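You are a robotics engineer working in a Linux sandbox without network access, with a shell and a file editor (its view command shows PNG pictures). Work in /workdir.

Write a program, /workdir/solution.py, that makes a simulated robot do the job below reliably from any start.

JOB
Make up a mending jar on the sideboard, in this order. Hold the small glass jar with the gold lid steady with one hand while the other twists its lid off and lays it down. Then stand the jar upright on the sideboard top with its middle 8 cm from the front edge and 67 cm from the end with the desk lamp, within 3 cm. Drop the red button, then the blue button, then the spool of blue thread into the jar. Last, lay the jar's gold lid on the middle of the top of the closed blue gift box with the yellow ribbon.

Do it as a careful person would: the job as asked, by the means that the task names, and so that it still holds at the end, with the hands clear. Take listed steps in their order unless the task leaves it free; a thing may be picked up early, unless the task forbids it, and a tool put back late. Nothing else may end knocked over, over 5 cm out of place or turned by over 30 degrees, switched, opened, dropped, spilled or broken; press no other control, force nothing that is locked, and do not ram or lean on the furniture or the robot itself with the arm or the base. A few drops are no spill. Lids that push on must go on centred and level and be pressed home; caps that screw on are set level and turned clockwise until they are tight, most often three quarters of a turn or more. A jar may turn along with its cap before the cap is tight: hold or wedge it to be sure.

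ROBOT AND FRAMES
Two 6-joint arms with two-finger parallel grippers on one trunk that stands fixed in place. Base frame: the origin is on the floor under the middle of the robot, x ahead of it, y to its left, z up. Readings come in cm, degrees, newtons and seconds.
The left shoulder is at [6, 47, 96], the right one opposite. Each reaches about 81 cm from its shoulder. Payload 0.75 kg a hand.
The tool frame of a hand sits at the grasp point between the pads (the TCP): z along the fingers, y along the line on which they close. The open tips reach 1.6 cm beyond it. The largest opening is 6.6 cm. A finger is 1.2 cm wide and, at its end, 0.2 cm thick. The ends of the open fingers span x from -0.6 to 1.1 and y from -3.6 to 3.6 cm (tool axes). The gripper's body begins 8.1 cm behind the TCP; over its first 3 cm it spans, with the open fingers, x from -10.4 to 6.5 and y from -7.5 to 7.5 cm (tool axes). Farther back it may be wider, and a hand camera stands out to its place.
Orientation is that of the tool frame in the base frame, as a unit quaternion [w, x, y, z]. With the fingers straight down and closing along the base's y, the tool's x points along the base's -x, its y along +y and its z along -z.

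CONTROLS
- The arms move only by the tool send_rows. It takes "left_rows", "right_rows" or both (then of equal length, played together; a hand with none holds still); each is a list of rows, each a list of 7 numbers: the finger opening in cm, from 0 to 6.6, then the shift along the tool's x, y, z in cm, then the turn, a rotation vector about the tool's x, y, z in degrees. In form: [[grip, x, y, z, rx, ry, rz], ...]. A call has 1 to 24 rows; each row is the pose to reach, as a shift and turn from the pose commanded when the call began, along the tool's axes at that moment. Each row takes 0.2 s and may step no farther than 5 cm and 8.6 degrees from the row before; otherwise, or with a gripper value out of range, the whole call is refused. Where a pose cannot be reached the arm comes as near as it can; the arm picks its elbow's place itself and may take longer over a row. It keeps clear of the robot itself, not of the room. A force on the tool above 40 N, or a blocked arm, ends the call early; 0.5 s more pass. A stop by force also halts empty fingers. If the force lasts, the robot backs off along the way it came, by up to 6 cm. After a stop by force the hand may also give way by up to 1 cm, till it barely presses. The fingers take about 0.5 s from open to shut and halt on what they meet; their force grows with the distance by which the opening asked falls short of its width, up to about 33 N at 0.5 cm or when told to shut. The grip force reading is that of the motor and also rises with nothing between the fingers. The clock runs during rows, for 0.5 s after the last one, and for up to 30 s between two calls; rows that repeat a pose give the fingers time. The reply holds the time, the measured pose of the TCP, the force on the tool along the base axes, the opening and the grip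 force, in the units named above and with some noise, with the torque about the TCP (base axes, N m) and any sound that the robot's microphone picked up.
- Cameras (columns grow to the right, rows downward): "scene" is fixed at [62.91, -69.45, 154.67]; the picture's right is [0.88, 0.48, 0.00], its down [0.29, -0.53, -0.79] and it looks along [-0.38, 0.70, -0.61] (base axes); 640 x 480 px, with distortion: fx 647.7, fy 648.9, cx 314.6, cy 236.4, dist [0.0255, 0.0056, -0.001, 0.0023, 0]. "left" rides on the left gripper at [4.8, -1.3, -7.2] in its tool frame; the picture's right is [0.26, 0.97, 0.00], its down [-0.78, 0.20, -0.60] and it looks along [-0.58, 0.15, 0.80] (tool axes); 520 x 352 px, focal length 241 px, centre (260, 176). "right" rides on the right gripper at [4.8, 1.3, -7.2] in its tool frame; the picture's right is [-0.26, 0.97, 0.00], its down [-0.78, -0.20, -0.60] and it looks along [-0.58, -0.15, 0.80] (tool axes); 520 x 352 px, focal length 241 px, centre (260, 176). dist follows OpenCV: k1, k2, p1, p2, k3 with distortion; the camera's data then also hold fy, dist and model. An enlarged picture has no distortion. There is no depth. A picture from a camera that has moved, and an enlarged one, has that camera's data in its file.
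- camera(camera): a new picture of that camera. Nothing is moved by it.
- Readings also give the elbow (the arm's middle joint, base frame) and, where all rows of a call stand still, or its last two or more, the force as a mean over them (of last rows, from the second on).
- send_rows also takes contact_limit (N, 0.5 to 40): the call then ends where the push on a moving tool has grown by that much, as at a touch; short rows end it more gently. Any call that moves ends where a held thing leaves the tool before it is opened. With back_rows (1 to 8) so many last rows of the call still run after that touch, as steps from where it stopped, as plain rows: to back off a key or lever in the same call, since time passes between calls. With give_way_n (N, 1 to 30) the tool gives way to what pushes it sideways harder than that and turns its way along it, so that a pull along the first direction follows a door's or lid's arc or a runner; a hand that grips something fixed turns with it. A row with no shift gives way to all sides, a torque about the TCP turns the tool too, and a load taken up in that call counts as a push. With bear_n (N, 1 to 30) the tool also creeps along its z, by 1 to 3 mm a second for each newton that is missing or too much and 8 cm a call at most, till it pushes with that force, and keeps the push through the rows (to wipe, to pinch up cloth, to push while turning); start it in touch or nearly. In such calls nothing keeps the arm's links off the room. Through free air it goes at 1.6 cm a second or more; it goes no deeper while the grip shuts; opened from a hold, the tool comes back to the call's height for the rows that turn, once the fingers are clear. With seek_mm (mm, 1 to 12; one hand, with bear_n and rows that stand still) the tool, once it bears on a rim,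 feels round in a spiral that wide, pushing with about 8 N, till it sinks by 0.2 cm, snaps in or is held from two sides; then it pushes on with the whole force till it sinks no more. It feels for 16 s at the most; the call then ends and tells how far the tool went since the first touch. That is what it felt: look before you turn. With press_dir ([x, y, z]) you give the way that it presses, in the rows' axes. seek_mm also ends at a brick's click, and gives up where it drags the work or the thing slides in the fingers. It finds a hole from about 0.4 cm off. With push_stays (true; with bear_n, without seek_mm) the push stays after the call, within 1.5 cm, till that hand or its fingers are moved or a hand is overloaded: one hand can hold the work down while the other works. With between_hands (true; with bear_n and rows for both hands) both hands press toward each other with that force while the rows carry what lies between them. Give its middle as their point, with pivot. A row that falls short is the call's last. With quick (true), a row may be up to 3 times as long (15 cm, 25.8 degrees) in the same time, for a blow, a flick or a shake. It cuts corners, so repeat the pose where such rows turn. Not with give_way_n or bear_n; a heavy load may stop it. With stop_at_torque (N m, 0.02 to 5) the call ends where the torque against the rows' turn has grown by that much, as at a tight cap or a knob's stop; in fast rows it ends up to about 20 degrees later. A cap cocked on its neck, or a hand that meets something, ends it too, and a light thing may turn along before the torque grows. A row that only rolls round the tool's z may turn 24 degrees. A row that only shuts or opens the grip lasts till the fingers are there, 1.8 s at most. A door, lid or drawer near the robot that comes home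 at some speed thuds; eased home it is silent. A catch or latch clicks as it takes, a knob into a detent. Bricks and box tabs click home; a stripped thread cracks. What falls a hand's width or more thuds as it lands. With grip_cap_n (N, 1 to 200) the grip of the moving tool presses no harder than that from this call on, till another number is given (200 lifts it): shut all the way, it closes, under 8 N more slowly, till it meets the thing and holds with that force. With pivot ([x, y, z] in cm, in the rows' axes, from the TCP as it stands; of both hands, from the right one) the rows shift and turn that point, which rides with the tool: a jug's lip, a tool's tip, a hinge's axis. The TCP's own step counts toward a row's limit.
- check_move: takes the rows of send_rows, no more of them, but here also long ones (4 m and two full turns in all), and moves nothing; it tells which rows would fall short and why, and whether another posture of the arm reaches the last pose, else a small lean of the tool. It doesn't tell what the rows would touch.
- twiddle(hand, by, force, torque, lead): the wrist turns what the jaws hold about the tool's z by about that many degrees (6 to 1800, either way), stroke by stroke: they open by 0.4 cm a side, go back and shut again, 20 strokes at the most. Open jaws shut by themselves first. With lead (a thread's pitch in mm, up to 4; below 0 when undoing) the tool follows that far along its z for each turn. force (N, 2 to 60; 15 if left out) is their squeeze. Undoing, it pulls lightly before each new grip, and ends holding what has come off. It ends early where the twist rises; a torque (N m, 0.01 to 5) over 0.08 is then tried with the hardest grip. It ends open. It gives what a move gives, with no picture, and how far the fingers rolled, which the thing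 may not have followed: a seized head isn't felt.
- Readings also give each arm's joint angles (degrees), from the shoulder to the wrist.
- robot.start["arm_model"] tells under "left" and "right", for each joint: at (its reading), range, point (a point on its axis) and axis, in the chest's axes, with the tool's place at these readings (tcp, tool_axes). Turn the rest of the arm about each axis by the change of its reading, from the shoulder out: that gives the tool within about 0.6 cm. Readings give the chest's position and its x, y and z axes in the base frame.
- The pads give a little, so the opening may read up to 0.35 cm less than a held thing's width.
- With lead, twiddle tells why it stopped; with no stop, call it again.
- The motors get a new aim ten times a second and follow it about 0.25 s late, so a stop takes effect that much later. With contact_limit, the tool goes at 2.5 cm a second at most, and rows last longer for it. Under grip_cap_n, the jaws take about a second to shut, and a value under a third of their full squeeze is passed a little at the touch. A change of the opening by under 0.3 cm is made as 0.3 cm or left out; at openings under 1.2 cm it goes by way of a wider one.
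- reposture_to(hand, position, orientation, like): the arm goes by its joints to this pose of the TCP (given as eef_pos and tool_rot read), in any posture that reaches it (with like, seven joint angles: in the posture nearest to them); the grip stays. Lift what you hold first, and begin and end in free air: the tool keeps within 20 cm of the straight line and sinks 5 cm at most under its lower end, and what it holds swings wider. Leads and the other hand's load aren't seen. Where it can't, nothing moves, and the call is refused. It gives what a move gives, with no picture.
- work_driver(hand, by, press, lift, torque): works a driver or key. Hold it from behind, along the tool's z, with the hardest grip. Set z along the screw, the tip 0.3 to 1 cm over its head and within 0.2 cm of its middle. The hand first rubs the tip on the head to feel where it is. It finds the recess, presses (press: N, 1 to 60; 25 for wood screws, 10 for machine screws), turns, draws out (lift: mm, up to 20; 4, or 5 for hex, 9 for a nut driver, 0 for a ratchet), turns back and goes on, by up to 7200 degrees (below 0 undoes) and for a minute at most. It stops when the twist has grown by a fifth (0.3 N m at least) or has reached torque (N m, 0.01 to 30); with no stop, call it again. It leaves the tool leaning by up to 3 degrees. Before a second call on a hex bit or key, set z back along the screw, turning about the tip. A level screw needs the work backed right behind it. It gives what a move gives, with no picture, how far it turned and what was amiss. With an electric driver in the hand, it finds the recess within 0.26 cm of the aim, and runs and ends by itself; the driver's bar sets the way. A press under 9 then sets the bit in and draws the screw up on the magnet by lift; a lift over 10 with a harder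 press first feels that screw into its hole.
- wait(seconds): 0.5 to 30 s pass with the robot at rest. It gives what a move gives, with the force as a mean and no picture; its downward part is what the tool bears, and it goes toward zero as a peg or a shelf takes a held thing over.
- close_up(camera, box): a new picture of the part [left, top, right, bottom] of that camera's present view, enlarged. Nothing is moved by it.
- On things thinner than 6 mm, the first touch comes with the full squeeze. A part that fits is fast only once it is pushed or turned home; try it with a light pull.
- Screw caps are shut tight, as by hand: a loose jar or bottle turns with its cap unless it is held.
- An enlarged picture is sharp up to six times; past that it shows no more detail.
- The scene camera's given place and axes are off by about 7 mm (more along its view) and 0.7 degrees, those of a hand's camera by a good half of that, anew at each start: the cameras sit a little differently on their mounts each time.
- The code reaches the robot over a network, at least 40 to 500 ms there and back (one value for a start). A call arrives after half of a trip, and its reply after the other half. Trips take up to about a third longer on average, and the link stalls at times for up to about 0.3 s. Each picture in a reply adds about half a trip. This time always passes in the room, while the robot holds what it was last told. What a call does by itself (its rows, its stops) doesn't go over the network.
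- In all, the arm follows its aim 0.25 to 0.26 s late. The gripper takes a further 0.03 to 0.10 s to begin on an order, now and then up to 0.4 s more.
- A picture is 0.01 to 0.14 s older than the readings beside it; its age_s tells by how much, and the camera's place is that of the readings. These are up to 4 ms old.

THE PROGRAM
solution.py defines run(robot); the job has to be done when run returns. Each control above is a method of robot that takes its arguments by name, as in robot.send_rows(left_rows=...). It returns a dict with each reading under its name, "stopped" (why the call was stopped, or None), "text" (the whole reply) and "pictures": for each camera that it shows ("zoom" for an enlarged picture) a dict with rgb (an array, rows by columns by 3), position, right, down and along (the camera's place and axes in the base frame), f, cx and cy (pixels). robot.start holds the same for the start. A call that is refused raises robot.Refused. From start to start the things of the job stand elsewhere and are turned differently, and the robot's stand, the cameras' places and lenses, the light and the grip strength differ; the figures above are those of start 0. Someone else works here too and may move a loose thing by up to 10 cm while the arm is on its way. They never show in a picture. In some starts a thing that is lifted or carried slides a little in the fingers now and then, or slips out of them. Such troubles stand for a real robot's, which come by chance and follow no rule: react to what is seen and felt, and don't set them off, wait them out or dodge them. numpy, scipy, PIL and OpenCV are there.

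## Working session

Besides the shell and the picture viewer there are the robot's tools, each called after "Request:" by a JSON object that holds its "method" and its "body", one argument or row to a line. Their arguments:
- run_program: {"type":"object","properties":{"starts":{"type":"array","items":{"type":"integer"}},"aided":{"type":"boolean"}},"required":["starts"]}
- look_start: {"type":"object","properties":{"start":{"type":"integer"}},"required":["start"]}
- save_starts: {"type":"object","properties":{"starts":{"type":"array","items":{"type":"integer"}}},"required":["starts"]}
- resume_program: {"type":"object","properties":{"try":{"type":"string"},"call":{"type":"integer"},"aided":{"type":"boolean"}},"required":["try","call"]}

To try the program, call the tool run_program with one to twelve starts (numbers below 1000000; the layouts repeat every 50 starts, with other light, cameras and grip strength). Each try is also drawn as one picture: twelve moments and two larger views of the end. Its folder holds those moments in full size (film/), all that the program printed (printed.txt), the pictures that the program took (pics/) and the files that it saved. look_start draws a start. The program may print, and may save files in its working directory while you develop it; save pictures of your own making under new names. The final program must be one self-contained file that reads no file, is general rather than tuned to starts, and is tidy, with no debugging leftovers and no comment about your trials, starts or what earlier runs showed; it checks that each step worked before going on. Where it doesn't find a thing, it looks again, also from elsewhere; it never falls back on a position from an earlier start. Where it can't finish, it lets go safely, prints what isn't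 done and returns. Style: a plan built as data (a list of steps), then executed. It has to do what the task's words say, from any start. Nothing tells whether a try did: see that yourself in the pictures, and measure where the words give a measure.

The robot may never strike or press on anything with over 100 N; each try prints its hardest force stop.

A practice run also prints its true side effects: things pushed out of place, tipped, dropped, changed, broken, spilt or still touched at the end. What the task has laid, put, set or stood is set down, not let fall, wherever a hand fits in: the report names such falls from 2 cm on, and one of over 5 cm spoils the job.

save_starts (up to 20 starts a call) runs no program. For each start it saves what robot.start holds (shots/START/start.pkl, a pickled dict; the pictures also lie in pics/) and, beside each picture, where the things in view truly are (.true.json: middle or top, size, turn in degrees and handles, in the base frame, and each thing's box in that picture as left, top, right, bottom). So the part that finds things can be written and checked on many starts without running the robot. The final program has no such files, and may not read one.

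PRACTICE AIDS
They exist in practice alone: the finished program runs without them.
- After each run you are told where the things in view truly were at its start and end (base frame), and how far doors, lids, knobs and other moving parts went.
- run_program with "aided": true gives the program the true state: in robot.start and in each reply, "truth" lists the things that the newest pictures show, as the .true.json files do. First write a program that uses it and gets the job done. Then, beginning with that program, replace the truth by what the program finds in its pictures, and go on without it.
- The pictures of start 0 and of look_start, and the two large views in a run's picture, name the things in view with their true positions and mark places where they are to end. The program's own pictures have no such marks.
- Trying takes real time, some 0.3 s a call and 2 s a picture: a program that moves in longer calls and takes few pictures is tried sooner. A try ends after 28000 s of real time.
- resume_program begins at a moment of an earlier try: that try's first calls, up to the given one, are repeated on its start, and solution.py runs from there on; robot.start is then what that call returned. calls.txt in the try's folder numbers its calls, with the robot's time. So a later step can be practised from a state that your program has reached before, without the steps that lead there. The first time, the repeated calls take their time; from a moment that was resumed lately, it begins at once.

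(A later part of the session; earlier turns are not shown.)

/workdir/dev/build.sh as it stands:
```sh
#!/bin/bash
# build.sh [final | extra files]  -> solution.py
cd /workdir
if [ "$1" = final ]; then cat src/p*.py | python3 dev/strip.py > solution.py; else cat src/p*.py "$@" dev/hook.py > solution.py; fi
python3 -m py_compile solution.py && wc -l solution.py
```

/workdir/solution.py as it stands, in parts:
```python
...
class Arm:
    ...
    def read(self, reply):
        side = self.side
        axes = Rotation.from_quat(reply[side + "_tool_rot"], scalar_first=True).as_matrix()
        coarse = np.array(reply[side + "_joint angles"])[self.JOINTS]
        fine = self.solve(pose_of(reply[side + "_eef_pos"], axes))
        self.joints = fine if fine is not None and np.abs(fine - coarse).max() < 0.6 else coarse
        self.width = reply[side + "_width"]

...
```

```bash
cd /workdir && sed -n 456,900p solution.py
```

```text
        self.other.read(reply)
        self.check_load()



# ---------------------------------------------------------------- pictures

FINGER_TINT, PLATE_TINT = np.array([1.09, 1, 0.84]), np.array([1.03, 1, 0.95])  # red, green, blue


def camera_pose(picture):
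    return pose_of(picture["position"],
                   np.column_stack([picture["right"], picture["down"], picture["along"]]))


def sample(image, pixels):
    """An image's values between its pixels; 0 outside."""
    flat = np.clip(pixels.reshape(-1, 2) - 0.5, -9, 9999).astype(np.float32)
    rows = np.pad(flat, ((0, 512 - len(flat) % 512), (0, 0))).reshape(-1, 512, 2)
    values = cv2.remap(image, rows, None, cv2.INTER_LINEAR).reshape(-1, *image.shape[2:])
    return values[:len(flat)].reshape(pixels.shape[:-1] + image.shape[2:])


class FixedCamera:
    def __init__(self):
        self.mount, self.gains = np.zeros(6), np.ones(3)
        self.errors = [(self.mount, (0.5, 0.5, 0.9, 0.5, 0.5, 0.5))]


class View:
    """A picture without distortion, and where it was taken from. `owner` carries the camera."""

    def __init__(self, picture, owner):
        self.owner, self.stated = owner, camera_pose(picture)
        self.rgb, self.focal = picture["rgb"], picture["f"]
        self.centre = np.array([picture["cx"], picture["cy"]])
        if "dist" in picture:
            x, y = self.centre - 0.5
            lens, plain = (np.array([[self.focal, 0, x], [0, f, y], [0, 0, 1]])
                           for f in (picture["fy"], self.focal))
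            self.rgb = cv2.undistort(self.rgb, lens, np.array(picture["dist"]), None, plain)
        self.on_hand = isinstance(owner, Arm)
        if self.on_hand:
            fine = owner.solve(self.stated @ inverse(owner.tool_to_camera))
            self.joints, self.width = owner.joints if fine is None else fine, owner.width

    @property
    def tool(self):
        return self.owner.forward(self.joints + self.owner.offsets)

    @property
    def pose(self):
        return self.tool @ self.owner.camera if self.on_hand else self.stated @ nudge(self.owner.mount)

    def project(self, points, camera=None):
        local = carry(inverse(self.pose if camera is None else camera), points)
        return local[..., :2] / np.maximum(local[..., 2:], 0.3) * self.focal + self.centre

    def scale(self, point):
        """Pixels to the centimetre at a point."""
        return self.focal / norm(self.pose[:3, 3] - point)

    @cached_property
    def smooth(self):
        return cv2.GaussianBlur((self.rgb * self.owner.gains / 255).astype(np.float32), (0, 0), 0.7)

    @cached_property
    def colours(self):
        """For each colour of the job, how much each pixel is of it, from 0 to 1."""
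        hue, vivid, bright = cv2.split(cv2.cvtColor(self.smooth, cv2.COLOR_RGB2HSV))
        hue = (hue + 60) % 360 - 60

        def band(low, high):
            return ramp(hue, low, 4) * (1 - ramp(hue, high, 4))

        wood = band(0, 33) * ramp(vivid, 0.19, 0.08) * (1 - ramp(vivid, 0.58, 0.08))
        usual = np.median(bright[wood > 0.9]) if np.sum(wood > 0.9) > 500 else 0.35
        found = {
            "wood": wood * ramp(bright, 0.1, 0.06),
            "red": band(-15, 13) * ramp(vivid, 0.53, 0.1) * ramp(bright, 0.2, 0.1),
            "blue": band(200, 227) * ramp(vivid, 0.35, 0.12) * ramp(bright, 0.1, 0.08),
            "stain": band(227, 300) * ramp(vivid, 0.12, 0.1),
            "gold": band(34, 55) * ramp(vivid, 0.46, 0.1) * ramp(bright, 0.22, 0.1),
            "goldish": band(34, 58) * ramp(vivid, 0.33, 0.3) * ramp(bright, 0.12, 0.08),
            "white": (1 - ramp(vivid, 0.27, 0.1)) * ramp(bright, min(1.4 * usual, 0.7), 0.12),
        }
        pale_red = band(-8, 12) * ramp(vivid, 0.33, 0.1) * ramp(bright, 0.1, 0.06)  # in glare or shade
        found["reddish"] = np.maximum(found["red"], pale_red)
        found["blue or white"] = np.maximum(found["blue"], found["white"])
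        found["no wood"] = 1 - found["wood"]
        warm = ramp(self.smooth[..., 0] / (self.smooth[..., 1] + 1e-3), 1.2, 0.06)
        found["bare"] = np.maximum(found["wood"] * warm, found["stain"])
        found["blue or gold"] = np.maximum(found["blue"], found["gold"])
        found["gold or glare"] = np.maximum(found["gold"], ramp(bright, 0.85, 0.1))
        found["no gold"] = 1 - found["gold"]
        return found

    def clear(self, hiders=()):
        """1 where neither the hand's own fingers nor the convex `hiders` cover the picture."""
        covers = [self.project(corners) for corners in hiders]
        if self.on_hand:
            covers += [self.project(finger(self.width, side, 0.07), self.owner.camera)
                       for side in (-1, 1)]
        mask = self.rgb.any(axis=2).astype(np.float32)
        for pixels in covers:
            cv2.fillConvexPoly(mask, cv2.convexHull(np.clip(pixels, -2e4, 2e4).astype(np.int32)), 0)
        return mask


def balance(views):
    """Take out a camera's colour cast, by what it shows of the robot's dark fingers or base plate."""
    if views[0].on_hand:
        usual, greys = FINGER_TINT, [view.rgb[view.clear() == 0] for view in views]
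    else:
        plate = views[0].project(grid(np.arange(-10.0, 16), np.arange(-40.0, 40), PLATE_Z))
        usual, greys = PLATE_TINT, [sample(view.rgb, plate).reshape(-1, 3) for view in views]
    tint = np.concatenate(greys).sum(0) + usual
    views[0].owner.gains = np.clip(usual * tint[1] / tint, 0.85, 1.15)


def find_edges(image, member, pixels, normals, reach):
    """Along each normal, the place within `reach` pixels where `member` ends, and how clearly."""
    steps = np.arange(-reach - 4, reach + 4.1, 0.5)
    rays = pixels[:, None] + normals[:, None] * steps[:, None]
    belongs, values = sample(member, rays), sample(image, rays).reshape(*rays.shape[:2], -1)
    drop = belongs[:, :-8] - belongs[:, 8:]
    slope = norm(values[:, 5:-3] - values[:, 3:-5])
    rows = np.arange(len(pixels))[:, None]
    best = np.argmax((drop * slope)[:, 4:-4], 1)[:, None] + 4
    window = best + np.arange(-4, 5)
    weights = slope[rows, window] ** 3 + 1e-12
    offsets = np.sum(weights * steps[window + 4], 1) / weights.sum(1)
    return pixels + normals * offsets[:, None], drop[rows, best][:, 0]


def find_mount(views):
    """Find where a hand's camera truly sits, from the open fingers' edges in its pictures.

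    Returns a function that gives the edges' misfit in pixels.
    """
    view, arm = views[0], views[0].owner
    light = np.mean([np.log(each.smooth[..., 0] + 0.03) for each in views], axis=0)
    points, normals = [], []
    for side in (-1, 1):
        corners = finger(view.width, side)[:8]
        pixels = view.project(corners, arm.camera)
        for one, other, last, count in ((3, 7, 0.8, 14), (0, 2, 0.9, 8), (0, 4, 0.8, 14)):
            shares = np.linspace(0.1, last, count)[:, None]
            points.append(corners[one] + shares * (corners[other] - corners[one]))
            normal = (pixels[other] - pixels[one])[::-1] * [1, -1]
            normal *= np.sign(normal @ (pixels[one] - pixels.mean(0))) / norm(normal)
            normals.append(np.tile(normal, (count, 1)))
    points, normals = np.concatenate(points), np.concatenate(normals)
    inside = np.ones_like(light)

    def in_picture(pixels, margin):
        return sample(inside, pixels + margin * normals) * sample(inside, pixels - margin * normals) > 0.99

    blurred = cv2.GaussianBlur(light, (0, 0), 2)
    for step, count, margin in ((0.15, 10, 6), (0.05, 3, 3)):
        shifts = step * (np.indices([2 * count + 1] * 3).reshape(3, -1).T - count)
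        pixels = view.project(carry(inverse(arm.camera), points) - shifts[:, None], np.eye(4))
        contrast = sample(blurred, pixels + margin * normals) - sample(blurred, pixels - margin * normals)
        score = np.sum(np.clip(contrast, -0.4, 0.4) * in_picture(pixels, margin), axis=1)
        arm.mount[:3] += shifts[score.argmax()]

    def misfit():
        return np.sum((view.project(points, arm.camera) - found) * normals, axis=1)[good]

    for reach in (5, 3):
        pixels = view.project(points, arm.camera)
        found, drop = find_edges(light, -light, pixels, normals, reach)
        good = (drop > 0.2) & in_picture(pixels, reach + 5)
        adjust(arm.errors[1:], misfit, 1.0)
    return misfit


# ---------------------------------------------------------------- finding things

@dataclass
class Shape:
    """What a thing looks like, in a frame at the middle of its foot."""
    colour: str
    parts: list  # the corners of its convex parts
    marks: list  # (colour, points that show it)
    radius: float
    height: float
    low: float = 0.0  # where the part that shows begins

    @property
    def middle(self):
        return UP * (self.low + self.height) / 2


def button_shape(colour, face):
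    return Shape(colour, [disc(BUTTON_R, 0, BUTTON_H, 0.1)], [(face, ring(1.0, BUTTON_H, 10))],
                 BUTTON_R, BUTTON_H)


def lid_shape(low, high):
    marks = [("gold", ring(2.3, high - 0.2, 16)), ("gold or glare", ring(1.0, high - 0.5, 6))]
    return Shape("goldish", [disc(LID_R, low, high, 0.1)], marks, LID_R, high, low)


SHAPES = {
    "red button": button_shape("reddish", "red"),
    "blue button": button_shape("blue", "blue"),
    "spool": Shape("blue or white",
                   [disc(SPOOL_R, 0, 0.4), disc(1.22, 0.3, SPOOL_H - 0.3),
                    disc(SPOOL_R, SPOOL_H - 0.4, SPOOL_H)],
                   [("white", ring(0.9, SPOOL_H, 10)), ("blue", ring(0.5, 1.0, 6))], SPOOL_R, SPOOL_H),
    "lid": lid_shape(0, LID_H),
    "closed jar": lid_shape(COLLAR_Z, CLOSED_JAR_H),
    "jar": Shape("goldish", [disc(COLLAR_R, COLLAR_Z, COLLAR_Z + 0.3, 0.1)],
                 [("gold", ring(2.37, COLLAR_Z + 0.2, 24)), ("no gold", ring(1.0, COLLAR_Z, 6))],
                 COLLAR_R, COLLAR_Z + 0.3, COLLAR_Z),
    "gift box": Shape("blue",
                      [block((-6.55, -6.55, 0), (6.55, 6.55, 7.2), 0.1),
                       block((-GIFT_HALF, -GIFT_HALF, 7.1), (GIFT_HALF, GIFT_HALF, GIFT_H), 0.2)],
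                      [("blue or gold", np.r_[ring(6.3, GIFT_H, 16), ring(6.0, 0.7, 16)]),
                       ("blue", ring(5.5, GIFT_H, 8)[1::2]), ("gold", ring(0.3, BOW_H - 1, 4))],
                      GIFT_HALF * 1.42, GIFT_H),
    "cash box": Shape("no wood", [block((-8.3, -12.35, 0), (8.3, 12.35, 8.25), 0.85)], [], 15.0, 8.25),
}
NOT_AROUND = {"reddish": "red", "blue": "blue or white", "goldish": "gold"}  # things of these colours


def likeness(view, shape, places, axes, hiders):
    """How much the picture looks as if the thing stood at each of these places, up to 1."""
    camera, clear = view.pose, view.clear(hiders)
    colour, points = shape.marks[0]
    near = cv2.dilate(view.colours[colour] * clear, np.ones((9, 9)))
    hints = sample(near, view.project(places[:, None] + points[::4] @ axes.T, camera)).mean(1)
    likely = np.flatnonzero(hints > 0.4)
    inside = np.ones(len(likely))
    for colour, points in shape.marks:
        pixels = view.project(places[likely, None] + points @ axes.T, camera)
        seen = np.maximum(sample(clear, pixels).mean(1), 0.7)
        inside = np.minimum(inside, sample(view.colours[colour] * clear, pixels).mean(1) / seen)
    middle = places[likely] + axes @ shape.middle
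    sight = middle - camera[:3, 3]
    sight /= norm(sight)[:, None]
    across = np.cross(sight, axes @ [1e-3, 0, 1])
    tall = shape.radius * np.abs(sight @ axes[:, 2]) + (shape.height - shape.low) / 2 * norm(across) + 0.55
    wide = shape.radius + 0.45
    across /= norm(across)[:, None]
    halo = ring(1, 0, 16)
    around = (middle[:, None] + wide * halo[:, :1] * across[:, None]
              + (tall[:, None] * np.cross(sight, across))[:, None] * halo[:, 1:2])
    spill = view.colours[NOT_AROUND.get(shape.colour, shape.colour)] * clear
    score = np.zeros(len(places))
    score[likely] = inside - sample(spill, view.project(around, camera)).mean(1)
    return np.maximum(score, 0)


def search(views, shape, middle, reach, hiders=(), axes=np.eye(3)):
    """The place within `reach` of `middle`, at its height, that looks most like the thing.

    Also returns the sum of its likeness in the views.
    """
    steps = np.arange(-reach, reach, max(0.3, shape.radius / 12))
    places = grid(middle[0] + steps, middle[1] + steps, middle[2]).reshape(-1, 3)
    score = sum(likeness(view, shape, places, axes, hiders) for view in views)
    best = places[score.argmax()]
    peak = (score >= 0.92 * score.max()) & (norm(places - best) < shape.radius)
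    return places[peak].mean(0), score.max()


@dataclass
class Outline:
    """Points on a thing's outline: in its own frame, as found in a view, and the normals there."""
    view: View
    points: np.ndarray
    pixels: np.ndarray
    normals: np.ndarray
    share: float  # of the whole outline

    def misfit(self, pose, camera=None):
        pixels = self.view.project(carry(pose, self.points), camera)
        return np.sum((pixels - self.pixels) * self.normals, axis=1)

    def support(self, pose):
        """The share of the whole outline that bears a pose out."""
        return self.share * np.sum(np.abs(self.misfit(pose)) < 1.5) / max(len(self.points), 1)


def silhouette(view, parts, pose):
    """Evenly spread points on the joint outline of convex parts, their pixels and outward normals."""
    camera = view.pose
    corners = [np.clip(view.project(carry(pose, part), camera), -2e4, 2e4) for part in parts]
    orders = [cv2.convexHull(pixels.astype(np.float32), returnPoints=False)[:, 0] for pixels in corners]
    hulls = [pixels[order].astype(np.float32) for pixels, order in zip(corners, orders)]
    found = []
    for part, order, hull in zip(parts, orders, hulls):
        edges = np.roll(hull, -1, axis=0) - hull
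        ends = np.r_[0, np.cumsum(norm(edges))]
        count = int(np.clip(ends[-1] / 3, 12, 60))
        at = (np.arange(count) + 0.5) * ends[-1] / count
        points = np.column_stack([np.interp(at, ends, part[np.r_[order, order[0]], k]) for k in range(3)])
        edge = edges[np.searchsorted(ends, at) - 1]
        pixels = view.project(carry(pose, points), camera)
        free = [all(other is hull or cv2.pointPolygonTest(other, pixel, False) < 0 for other in hulls)
                for pixel in pixels]
        found.append(np.c_[points, pixels, edge[:, ::-1] * [1, -1] / (norm(edge)[:, None] + 1e-9)][free])
    return np.split(np.concatenate(found), [3, 5], axis=1)


def trace(view, shape, pose, reach, hiders=()):
    """The thing's outline in a view, looked for within `reach` cm of where `pose` puts it."""
    points, pixels, normals = silhouette(view, shape.parts, pose)
    reach = round(float(np.clip(reach * view.scale(pose[:3, 3]), 2, 40)))
    found, drop = find_edges(view.smooth, view.colours[shape.colour], pixels, normals, reach)
    clear = view.clear(hiders)
    good = (drop > 0.5) & (sample(clear, found + 3 * normals) * sample(clear, found) > 0.99)
    return Outline(view, points[good], found[good], normals[good], good.mean())


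def fit(views, shape, pose, leeway, reach=0.6, hiders=(), frame=None):
    """The pose that fits the thing's outline best, and the share of the outline that bears it out.

    `leeway` is how far `pose` may be off along and about each axis of the base, or of `frame`.
    """
    change = np.zeros(6)
    cameras = [view.pose for view in views]

    def misfits():
        now = moved(pose, change, frame)
        return [outline.misfit(now, camera) for outline, camera in zip(outlines, cameras)]

    for narrowing in (1, 0.5, 0.25, 0.1):
        outlines = [trace(view, shape, moved(pose, change, frame), reach * narrowing, hiders)
                    for view in views]
        adjust([(change, leeway)], lambda: np.concatenate(misfits()), 0.8 + 4 * narrowing)
    pose = moved(pose, change, frame)
    return pose, max(outline.support(pose) for outline in outlines)


# ---------------------------------------------------------------- keeping clear

@dataclass
class Solid:
    """A box, or a cylinder about z, between two corners given in a frame."""
    frame: np.ndarray
    low: tuple
    high: tuple
    round: bool = False

    def distance(self, points):
        low, high = np.array(self.low), np.array(self.high)
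        local = np.abs(carry(inverse(self.frame), points) - (low + high) / 2)
        half = (high - low) / 2
        if self.round:
            beyond = np.stack([norm(local[..., :2]) - half[0], local[..., 2] - half[2]], axis=-1)
        else:
            beyond = local - half
        return norm(np.maximum(beyond, 0)) + np.minimum(beyond.max(-1), 0)

    def skin(self, spacing):
        """Points spread over its faces."""
        if self.round:
            heights = np.linspace(self.low[2], self.high[2], int(self.high[2] / spacing) + 2)
            return carry(self.frame, np.concatenate([ring(self.high[0], z, 12) for z in heights]))
        axes = [np.linspace(a, b, int((b - a) / spacing) + 2) for a, b in zip(self.low, self.high)]
        points = np.stack(np.meshgrid(*axes), axis=-1).reshape(-1, 3)
        return carry(self.frame, points[np.any((points == self.low) | (points == self.high), axis=1)])


CYLINDERS = {"red button": (BUTTON_R, BUTTON_H), "blue button": (BUTTON_R, BUTTON_H),
             "spool": (SPOOL_R, SPOOL_H), "lid": (LID_R, LID_H), "jar": (JAR_R, JAR_H),
             "closed jar": (JAR_R, CLOSED_JAR_H)}
BOW = (-0.8, -4.7, GIFT_H), (0.8, 4.7, BOW_H)
BOXES = {
    "gift box": [((-6.55, -6.55, 0), (6.55, 6.55, 7.1)), BOW,
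                 ((-GIFT_HALF, -GIFT_HALF, 7.1), (GIFT_HALF, GIFT_HALF, GIFT_H))],
    "cash box": [((-8.2, -12.2, 0), (8.2, 12.2, 8.2)), ((-0.8, -5.5, 8.2), (0.8, 5.5, 9.4)),
                 ((-12.0, -0.3, 2.6), (-8.2, 0.3, 4.7)), ((-8.9, -3.2, 5.4), (-8.2, 3.2, 6.8))],
    "till": [((-16.5, -17, 0), (16.5, 17, 15)), ((-2, -17, 15), (16.5, 17, 21))],
    "corner": [((0, -22, 0), (42, 0, 50)), ((42, -140, -80), (60, 0, 100))],  # lamp and wall
}
LAMP_SHADE = (2.4, -18.5, 31), (16.4, -4.5, 45)  # from the corner
ROBOT_PLATE = Solid(np.eye(4), (-30, -65, 70), (20, 65, PLATE_Z))


def solids_of(name, pose):
    if name in CYLINDERS:
        radius, height = CYLINDERS[name]
        return [Solid(pose, (-radius, -radius, 0), (radius, radius, height), round=True)]
    return [Solid(pose, low, high) for low, high in BOXES[name]]


def body_solids(arm, pose):
    """A gripper's rail, wrist and two cameras."""
    return [Solid(pose, (-2.7, -7.5, -10.7), (2.2, 7.5, -8.1)),
            Solid(pose, (-2.5, -2.5, -23), (2.5, 2.5, -10.7)),
            Solid(pose @ arm.tool_to_camera, (-0.8, -0.8, -1.6), (0.8, 0.8, 0)),
            Solid(pose @ pose_of((-8.45, 0, -10.5), about_y(25)), (-2.3, -2.5, -2.6), (2.3, 2.5, 0))]


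def finger_slices(opening):
    """The corners of cuts through both fingers, from the tips back."""
    slices = []
    for side in (-1, 1):
        sections = finger(opening, side).reshape(-1, 4, 3)
        slices.append([one + share * (other - one) for one, other in zip(sections, sections[1:])
                       for share in (0, 0.2, 0.45, 0.7)])
    return np.array(slices)


def hand_solids(arm):
    """A hand where it is now."""
    cuts = finger_slices(arm.width)
    pieces = [side[k:k + 3].reshape(-1, 3) for side in cuts for k in range(0, len(side) - 1, 2)]
    return body_solids(arm, arm.pose) + [Solid(arm.pose, each.min(0), each.max(0)) for each in pieces]


def load_solids(arm, pose):
    """What a hand at a pose holds."""
    return solids_of(arm.holds, pose @ arm.held_at) if arm.holds else []


def hand_points(arm, *openings):
    """Points spread over a hand with its fingers at these openings, in tool axes."""
    cuts = np.concatenate([finger_slices(opening) for opening in openings])
    return np.concatenate([cuts.reshape(-1, 3), cuts[:, :, 1::2].mean(2).reshape(-1, 3)]
                          + [solid.skin(1.8) for solid in body_solids(arm, np.eye(4))])


def clearance(poses, points, solids):
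    """For each tool pose, how far the points stay from the solids, and the hand from the top."""
    poses = np.array(poses)
    placed = points @ poses[:, :3, :3].transpose(0, 2, 1) + poses[:, None, :3, 3]
    least = np.minimum(placed[:, points[:, 2] < -3.5, 2].min(1) - TOP_Z, 5.0)
    for solid in solids:
        near = solid.distance(poses[:, :3, 3] - 9 * poses[:, :3, 2]) < 21
        if near.any():
            least[near] = np.minimum(least[near], solid.distance(placed[near]).min(1))
    return least


# ---------------------------------------------------------------- the survey

# Where each hand looks in the survey: the spot from the gift box, and its heading, lean and roll.
SURVEY = {
    "left": [((-8, 30), 45, 25, 0), ((10, -3), -40, 10, 60), ((6, -6), 0, 5, -35),
             ((-6, -10), 40, 25, 0), ((-2, -16), -30, 15, 30), ((-8, -22), 0, 25, 0)],
```

```bash
cd /workdir && sed -n 901,1210p solution.py
```

```text
    "right": [((-6, -22), -40, 20, 0), ((-4, -8), 0, 30, 0), ((-8, -12), 30, 25, 35),
              ((2, -12), -15, 30, -35), ((-8, -20), 0, 5, 0)],
}
SURVEY_HEIGHT = 108.0
MAP_STEP = 0.25
LANDMARKS = {"gift box": TOP_Z, "closed jar": TOP_Z + BOW_H, "red button": TOP_Z, "spool": TOP_Z}


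def roughly_calibrate(views, things):
    """Correct the arms and cameras so that the things' middles agree in all views."""
    changes = {name: np.zeros(6) for name in things}
    for reach, tolerance in ((9, 4), (3, 1)):
        sightings = []
        for view in views:
            for name, pose in things.items():
                shape = SHAPES[name]
                place, score = search([view], shape, pose[:3, 3] + changes[name][:3], reach)
                if score > 0.6:
                    sightings.append((view, name, view.project(place + shape.middle)))

        def misfits():
            cameras = {view: view.pose for view in views}
            return np.ravel([view.project(things[name][:3, 3] + changes[name][:3]
                                          + SHAPES[name].middle, cameras[view]) - pixel
                             for view, name, pixel in sightings]) / 3

        owners = list(dict.fromkeys(view.owner for view in views))
        adjust([owner.errors[0] for owner in owners]
               + [(change, (3, 3, 0, 0, 0, 0)) for change in changes.values()], misfits, tolerance)
    return {name: moved(pose, changes[name]) for name, pose in things.items()}


def finely_calibrate(views, things, finger_misfits):
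    """Correct the arms and cameras so that the things' outlines agree in all views."""
    changes = {name: np.zeros(6) for name in things}
    unknowns = [(change, (2, 2, 0.3 * (name == "closed jar"), 0, 0, 10 * (name == "gift box")))
                for name, change in changes.items()]
    for owner in dict.fromkeys(view.owner for view in views):
        unknowns += owner.errors

    def misfits():
        cameras = {view: view.pose for view in views}
        poses = {name: moved(pose, changes[name]) for name, pose in things.items()}
        return np.concatenate([outline.misfit(poses[name], cameras[outline.view]) / 2
                               for name, outline in outlines] + [each() for each in finger_misfits])

    for reach, tolerance in ((0.9, 1.5), (0.5, 0.7), (0.3, 0.4)):
        outlines = [(name, trace(view, SHAPES[name], moved(pose, changes[name]), reach))
                    for name, pose in things.items() for view in views]
        outlines = [(name, outline) for name, outline in outlines if outline.share > 0.2]
        adjust(unknowns, misfits, tolerance)
    return {name: moved(pose, changes[name]) for name, pose in things.items()}


def top_view(views, frame, xs, ys, image_of, hiders=()):
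    """Each view's image spread out on the sideboard top over a grid; NaN where it is not seen."""
    points = carry(frame, grid(xs, ys, 0))
    layers = []
    for view in views:
        pixels = view.project(points)
        clear = cv2.erode(view.clear(hiders), np.ones((5, 5)), borderValue=0)
        layers.append(np.where(sample(clear, pixels) > 0.99, sample(image_of(view), pixels), np.nan))
    return np.array(layers)


def find_border(views, frame, xs, ys, yaws):
    """The line across a frame's x at which the wooden top begins, and how clear it is.

    The line is given as that frame, turned by one of `yaws` and moved onto the line.
    """
    step = xs[1] - xs[0]
    inward = round(1.0 / step)
    best = 0.0, frame
    for yaw in yaws:
        turned = frame @ pose_of(axes=about_z(yaw))
        light = top_view(views, turned, xs, ys, lambda view: np.log(view.smooth[..., 1] + 0.03))
        wood = top_view(views, turned, xs, ys, lambda view: view.colours["wood"])
        change = np.minimum(np.abs(np.gradient(light, step, axis=1)), 0.6)
        seen = np.isfinite(change) & (np.roll(wood, -inward, axis=1) > 0.5)
        strength = np.where(seen, change, 0).sum((0, 2)) / (seen.sum((0, 2)) + len(ys))
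        strength = np.convolve(strength, np.hanning(inward + 2) / np.hanning(inward + 2).sum(), "same")
        if strength.max() > best[0]:
            best = strength.max(), turned @ pose_of((xs[strength.argmax()], 0, 0))
    return best[1], best[0]


def find_corner(views, inside):
    """The frame at the top's front corner by the lamp: x toward the back, y away from the top."""
    front, clear = find_border(views, pose_of(inside), np.arange(-40, -6, 0.2), np.arange(-40, 40, 2.0),
                               np.arange(-10, 10.1, 1.0))
    front, clear = find_border(views, front, np.arange(-2, 3, 0.1), np.arange(-40, 40, 1.0),
                               np.arange(-1, 1.1, 0.25))
    end, also = find_border(views, front @ pose_of(axes=about_z(-90)), np.arange(-90, -15, 0.1),
                            np.arange(1, 25, 0.5), [0])
    return end @ pose_of(axes=about_z(90)), min(clear, also)


def bare_map(views, corner, hiders):
    """Places on the top, in the corner's frame, and how surely each has been seen to be bare."""
    xs, ys = np.arange(-2, 44, MAP_STEP), np.arange(-140, 0, MAP_STEP)
    layers = top_view(views, corner, xs, ys, lambda view: view.colours["bare"], hiders)
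    barest = np.sort(np.nan_to_num(layers), axis=0)[-3:].sum(0)
    return grid(xs, ys, 0), (barest / np.clip(np.isfinite(layers).sum(0), 1, 3)).astype(np.float32)


def find_footprint(places, bare, depth, width, sides):
    """The middle of a covered patch of that size with bare wood before it and at its `sides`."""
    rows, columns, rim = (round(size / MAP_STEP) for size in (depth, width, 1.5))
    pattern = np.zeros((rows + 2 * rim, columns + 2 * rim), np.float32)
    pattern[rim:-rim, rim:-rim] = -2.0 / (rows * columns)
    pattern[:rim, rim:-rim] = 1.0 / (rim * columns)
    for side in sides:
        pattern[rim:-rim, slice(-rim, None) if side > 0 else slice(rim)] = 1.0 / (rim * rows * len(sides))
    score = cv2.filter2D(bare, -1, pattern, borderType=cv2.BORDER_CONSTANT) / 2
    score[places[..., 0] + depth / 2 > TOP_DEPTH] = 0
    return places[np.unravel_index(score.argmax(), score.shape)], score.max()


# ---------------------------------------------------------------- what the robot knows and can do

class Workplace:
    """The robot, and what it has seen of the sideboard."""

    def __init__(self, robot):
        self.robot = robot
        self.left, self.right = Arm(robot, "left", self.lose), Arm(robot, "right", self.lose)
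        self.left.other, self.right.other = self.right, self.left
        self.scene = FixedCamera()
        self.things = {}  # by name, the pose of the middle of its foot
        self.astray = {}  # by name, where a thing was when it got lost
        self.places = self.bare = None  # the map of the top

    @property
    def arms(self):
        return self.left, self.right

    def lose(self, name, place):
        self.things.pop(name, None)
        self.astray[name] = place

    def look(self, owner):
        name = "scene" if owner is self.scene else owner.side
        if owner is not self.scene:
            owner.rest()
        return View(self.robot.camera(camera=name)["pictures"][name], owner)

    def standing(self, but=None):
        """The solids of all that stands about, but for one thing."""
        if "corner" not in self.things:
            return [ROBOT_PLATE, Solid(np.eye(4), (22, -90, 0), (90, 90, TOP_Z + 22))]
        return [ROBOT_PLATE] + [solid for name, pose in self.things.items() if name != but
                                for solid in solids_of(name, pose)]

    def ways(self, arm, target):
        """Ways to a pose, as lists of joint angles, from the most direct to the highest."""
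        start, end = arm.true_joints, arm.posture(target)
        if end is None:
            return

        def across(first, last):
            pose = arm.forward(last)
            straight = arm.line(first, pose, 2.0)
            if straight and np.abs(np.diff([first] + straight + [last], axis=0)).max() < 9:
                if gap(arm.forward(first), pose)[0] < 40:
                    yield straight
            yield arm.arc(first, last)

        yield from across(start, end)
        low = min(arm.pose[2, 3], target[2, 3])
        detours = product((0, 6, 12), (0, 9, 18), (0, 1.5, 3, 5, 8, 12, 17, 23, 30), (0, 20))
        for back, short, rise, slant in sorted(detours, key=sum)[1:]:
            upward = turn([-arm.sign * slant, 0, 0]) @ UP / np.cos(np.radians(slant))  # toward the middle
            high = [arm.drawn_in(shifted(pose, upward * max(min(low + rise, 118) - pose[2, 3], 0)), 57.5)
                    for pose in (backed(arm.pose, back), backed(target, short))]
            up, down = arm.line(start, high[0], 2.0), arm.line(end, high[1], 2.0)
            if up and down:
                yield from (up + way + down[-2::-1] + [end] for way in across(up[-1], down[-1]))

    def room_along(self, arm, poses):
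        """How much room the arm, the hand and its load have at each of these poses."""
        points = np.concatenate([hand_points(arm, max(arm.width, arm.grip))]
                                + [solid.skin(1.8) for solid in load_solids(arm, np.eye(4))])
        solids = self.standing() + hand_solids(arm.other) + load_solids(arm.other, arm.other.pose)
        lowest = np.min([carry(pose, points)[:, 2] for pose in poses], axis=1)
        headroom = [arm.headroom(arm.solve(pose)) + 0.8 for pose in poses]
        return np.min([clearance(poses, points, solids), lowest - TOP_Z, headroom], axis=0)

    def lift(self, arm, start):
        """Raise a hand a little from a pose: straight up, unless there is more room on a slant."""
        ways = np.concatenate([[2 * UP], *(ring(aside, 2, 12) for aside in (0.7, 1.6, 3, 4.5))])
        ways = np.array([way for way in ways if arm.posture(shifted(start, way), 2) is not None] or [0 * UP])
        shares = np.array([0.25, 0.5, 0.75, 1])
        rooms = self.room_along(arm, [shifted(start, share * way) for way in ways for share in shares])
        lack = np.maximum(1.5 * shares - rooms.reshape(-1, len(shares)), 0)
        best = np.argmin(np.sum(lack**2, axis=1) + 0.03 * norm(ways))
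        arm.settle(shifted(start, ways[best]), 0.7, within=0.5)

    def travel(self, arm, target):
        """Take a hand through free air to a pose."""
        options = []
        for way in self.ways(arm, target):
            poses = [arm.pose] + [arm.forward(joints) for joints in way]
            room = self.room_along(arm, poses)
            along = np.r_[0, np.cumsum([np.dot(gap(*pair), (1, 0.2)) for pair in zip(poses, poses[1:])])]
            wanted = np.minimum(room[0] + 0.1 * along, room[-1] + 0.1 * (along[-1] - along))
            spare = np.min(room - np.minimum(wanted, 1.8 if arm.holds else 2.5))
            apart = [min(arm.from_bumps(pose), 6) for pose in poses]
            spare -= 0.4 * (min(apart[0], apart[-1]) - min(apart))
            if room.min() > min(room[0], room[-1], 0.8) - 0.3:
                options.append((spare, way))
                if spare > -0.3:
                    break
        if not options:
            self.lift(arm, arm.pose)
            raise Trouble(f"the {arm.side} hand finds no free way")
        spare, way = max(options, key=lambda option: option[0])
        arm.follow(way)

    def park(self, arm):
        heading = 55 * arm.sign
        home = pose_of(arm.shoulder + about_z(heading) @ [18, 0, 18], pointing(heading, 0))
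        if gap(arm.pose, home)[0] > 4:
            self.travel(arm, home)

    def view_of(self, arm, spot, swing, lean, roll, height=SURVEY_HEIGHT):
        """Take a hand's camera to where it sees a spot clear of the fingers, and look."""
        axes = pointing(arm.heading_to(spot) + swing, lean, roll)
        camera = pose_of(axes=axes) @ arm.camera
        sight = camera[:3, :3] @ [0, -0.33, 1]
        position = spot + sight * (height + camera[2, 3] - spot[2]) / sight[2] - camera[:3, 3]
        self.travel(arm, arm.drawn_in(pose_of(position, axes)))
        return self.look(arm)

    def hiders(self, name):
        """The corners of things that could be taken for this one, or are held before it."""
        alike = ("gift box", "spool") if name == "blue button" else ()
        poses = {other: self.things[other] for other in alike if other in self.things}
        for arm in self.arms:
            if arm.holds not in (None, name):
                poses[arm.holds] = arm.pose @ arm.held_at
        return [carry(pose, np.concatenate(SHAPES[other].parts)) for other, pose in poses.items()]

    def map_known_things(self):
        """Count the top as bare under what is known, so that the map shows only unknown things."""
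        places = carry(self.things["corner"], self.places + 0.2 * UP)
        for name in set(self.things) - {"corner"}:
            self.bare[solids_of(name, self.things[name])[0].distance(places) < 1] = 1

    def look_round(self):
        """Pictures of the sideboard from many sides, and about where the gift box stands."""
        views = [View(self.robot.start["pictures"][name], owner)
                 for name, owner in (("left", self.left), ("right", self.right), ("scene", self.scene))]
        for arm in self.arms:
            out = (arm.pose[:3, 3] - arm.shoulder) * [1, 1, 0]
            arm.move(shifted(arm.pose, out * (16 / norm(out) - 1) + UP), 3)
            self.park(arm)
        views.append(self.look(self.scene))
        balance(views[2:])
        ahead = np.array([45.0, 0.0, TOP_Z])
        place, score = search(views[2:], SHAPES["gift box"], ahead, 45)
        middle = place if score > 0.5 else ahead
        for arm in self.arms:
            for spot, *posture in SURVEY[arm.side]:
                views.append(self.view_of(arm, middle + (*spot, 0), *posture))
            balance([view for view in views if view.owner is arm])
            self.park(arm)
        return views, middle

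    def find_things(self, views, middle):
        """Find the things of the job, and from them how far the arms and cameras are off."""
        finger_misfits = [find_mount([view for view in views if view.owner is arm]) for arm in self.arms]
        landmarks = {}
        for name, height in LANDMARKS.items():
            for some in ([view for view in views if not view.on_hand], views):
                place, score = search(some, SHAPES[name], np.r_[middle[:2], height], 45)
                if score > 0.6:
                    landmarks[name] = pose_of(place)
                    break
        if "gift box" not in landmarks:
            raise Trouble("the gift box is nowhere to be seen")
        self.things, self.astray = roughly_calibrate(views, landmarks), {}
        for name in (*LANDMARKS, "blue button"):
            level = np.r_[middle[:2], LANDMARKS.get(name, TOP_Z)]
            place, score = search(views, SHAPES[name], level, 45, self.hiders(name))
            if score > 1.2:
                self.things[name] = pose_of(place)
            elif name != "gift box":
                self.lose(name, middle)
        self.things = finely_calibrate(views, self.things, finger_misfits)

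    def map_top(self, views):
        """Find the top's corner, which parts of the top are bare, and the big things on it."""
        corner, clear = find_corner(views, self.things["gift box"][:3, 3])
        if clear < 0.1:
            raise Trouble("the sideboard's edges are not to be seen")
        hiders = [carry(pose, block(solid.low, solid.high))
                  for name, pose in self.things.items() for solid in solids_of(name, pose)]
        self.things["corner"] = corner
        for arm in self.arms:
            arm.overhead = [Solid(corner, *LAMP_SHADE, round=True)]
        self.places, self.bare = bare_map(views, corner, hiders)
        self.map_known_things()
        for name, size, sides in (("cash box", (16.2, 24.2), (-1, 1)), ("till", (33, 34), (1,))):
            place, score = find_footprint(self.places, self.bare, *size, sides)
            if score > 0.25:
                self.things[name] = corner @ pose_of(place)
                self.map_known_things()
        if "cash box" in self.things:
            self.things["cash box"], _ = fit(views, SHAPES["cash box"], self.things["cash box"],
                                             (1, 1, 0, 0, 0, 2), 1.5)
```

```bash
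cd /workdir && cat dev/strip.py && python3 - <<'E'
s=open('dev/strip.py').read()
print('---')
E
grep -n -B3 -A2 "^# -----" solution.py | head -80; awk 'length>110' solution.py | wc -l; grep -n "D(\|TRUTH\|SNAP\|truth\|open(" solution.py; python3 -m pyflakes solution.py 2>&1 | head
```

```text
import sys,re
for l in sys.stdin:
    if not re.match(r'\s*D\(',l): sys.stdout.write(l)
---
42-    """A hand has met something on its way."""
43-
44-
45:# ---------------------------------------------------------------- geometry
46-
47-def turn(vector):
--
165-
166-    weighed(least_squares(weighed, values[free] / spreads[free] + 10, ftol=1e-3, max_nfev=15).x)
167-
168:# ---------------------------------------------------------------- the arms
169-
170-
--
458-
459-
460-
461:# ---------------------------------------------------------------- pictures
462-
463-FINGER_TINT, PLATE_TINT = np.array([1.09, 1, 0.84]), np.array([1.03, 1, 0.95])  # red, green, blue
--
630-    return misfit
631-
632-
633:# ---------------------------------------------------------------- finding things
634-
635-@dataclass
--
790-    return pose, max(outline.support(pose) for outline in outlines)
791-
792-
793:# ---------------------------------------------------------------- keeping clear
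794-
795-@dataclass
--
892-    return least
893-
894-
895:# ---------------------------------------------------------------- the survey
896-
897-# Where each hand looks in the survey: the spot from the gift box, and its heading, lean and roll.
--
1016-    return places[np.unravel_index(score.argmax(), score.shape)], score.max()
1017-
1018-
1019:# ---------------------------------------------------------------- what the robot knows and can do
1020-
1021-class Workplace:
--
1210-                                             (1, 1, 0, 0, 0, 2), 1.5)
1211-
1212-
1213:# ---------------------------------------------------------------- keeping track of things
1214-
1215-BUTTONS = ("red button", "blue button")
--
1390-        return pose if max(supports) > SURE and (expected or sum(supports) > 0.9) else None
1391-
1392-
1393:# ---------------------------------------------------------------- handling things
1394-
1395-@dataclass
--
1680-        self.observe(self.look(arm), name)
1681-
1682-
1683:# ---------------------------------------------------------------- the job
1684-
1685-JAR_FROM_FRONT, JAR_FROM_END, JAR_TOLERANCE = 8.0, 67.0, 3.0
0
1014:    score = cv2.filter2D(bare, -1, pattern, borderType=cv2.BORDER_CONSTANT) / 2
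python3.13: No module named pyflakes
```

```bash
cd /workdir && cat > dev/strip.py <<'E'
import sys,re
s=''.join(l for l in sys.stdin if not re.match(r'\s*D\(',l))
s=re.sub(r'\n+(# -{20,}[^\n]*)\n+',r'\n\n\n\1\n\n',s)
sys.stdout.write(s)
E
dev/build.sh final && python3 - <<'E'
import ast,re
s=open('/workdir/solution.py').read()
t=ast.parse(s)
names=set()
for n in ast.walk(t):
    if isinstance(n,(ast.FunctionDef,ast.ClassDef)): names.add(n.name)
    if isinstance(n,ast.Name) and isinstance(n.ctx,ast.Store): names.add(n.id)
    if isinstance(n,ast.alias): names.add(n.name.split('.')[0] if not n.asname else n.asname)
    if isinstance(n,ast.Attribute) and isinstance(n.ctx,ast.Store): names.add(n.attr)
print([n for n in names if len(re.findall(r'\b'+re.escape(n)+r'\b',s))<2])
# locals stored but never loaded
for f in ast.walk(t):
    if isinstance(f,ast.FunctionDef):
        st={n.id for n in ast.walk(f) if isinstance(n,ast.Name) and isinstance(n.ctx,ast.Store)}
        ld={n.id for n in ast.walk(f) if isinstance(n,ast.Name) and isinstance(n.ctx,ast.Load)}
        if st-ld-{'_'}: print(f.name,st-ld)
E
md5sum solution.py; cp solution.py dev/final_v1.py
```

```text
2023 solution.py
['run']
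9e247330967cf4f8081ddda3482a0fbf  solution.py
```

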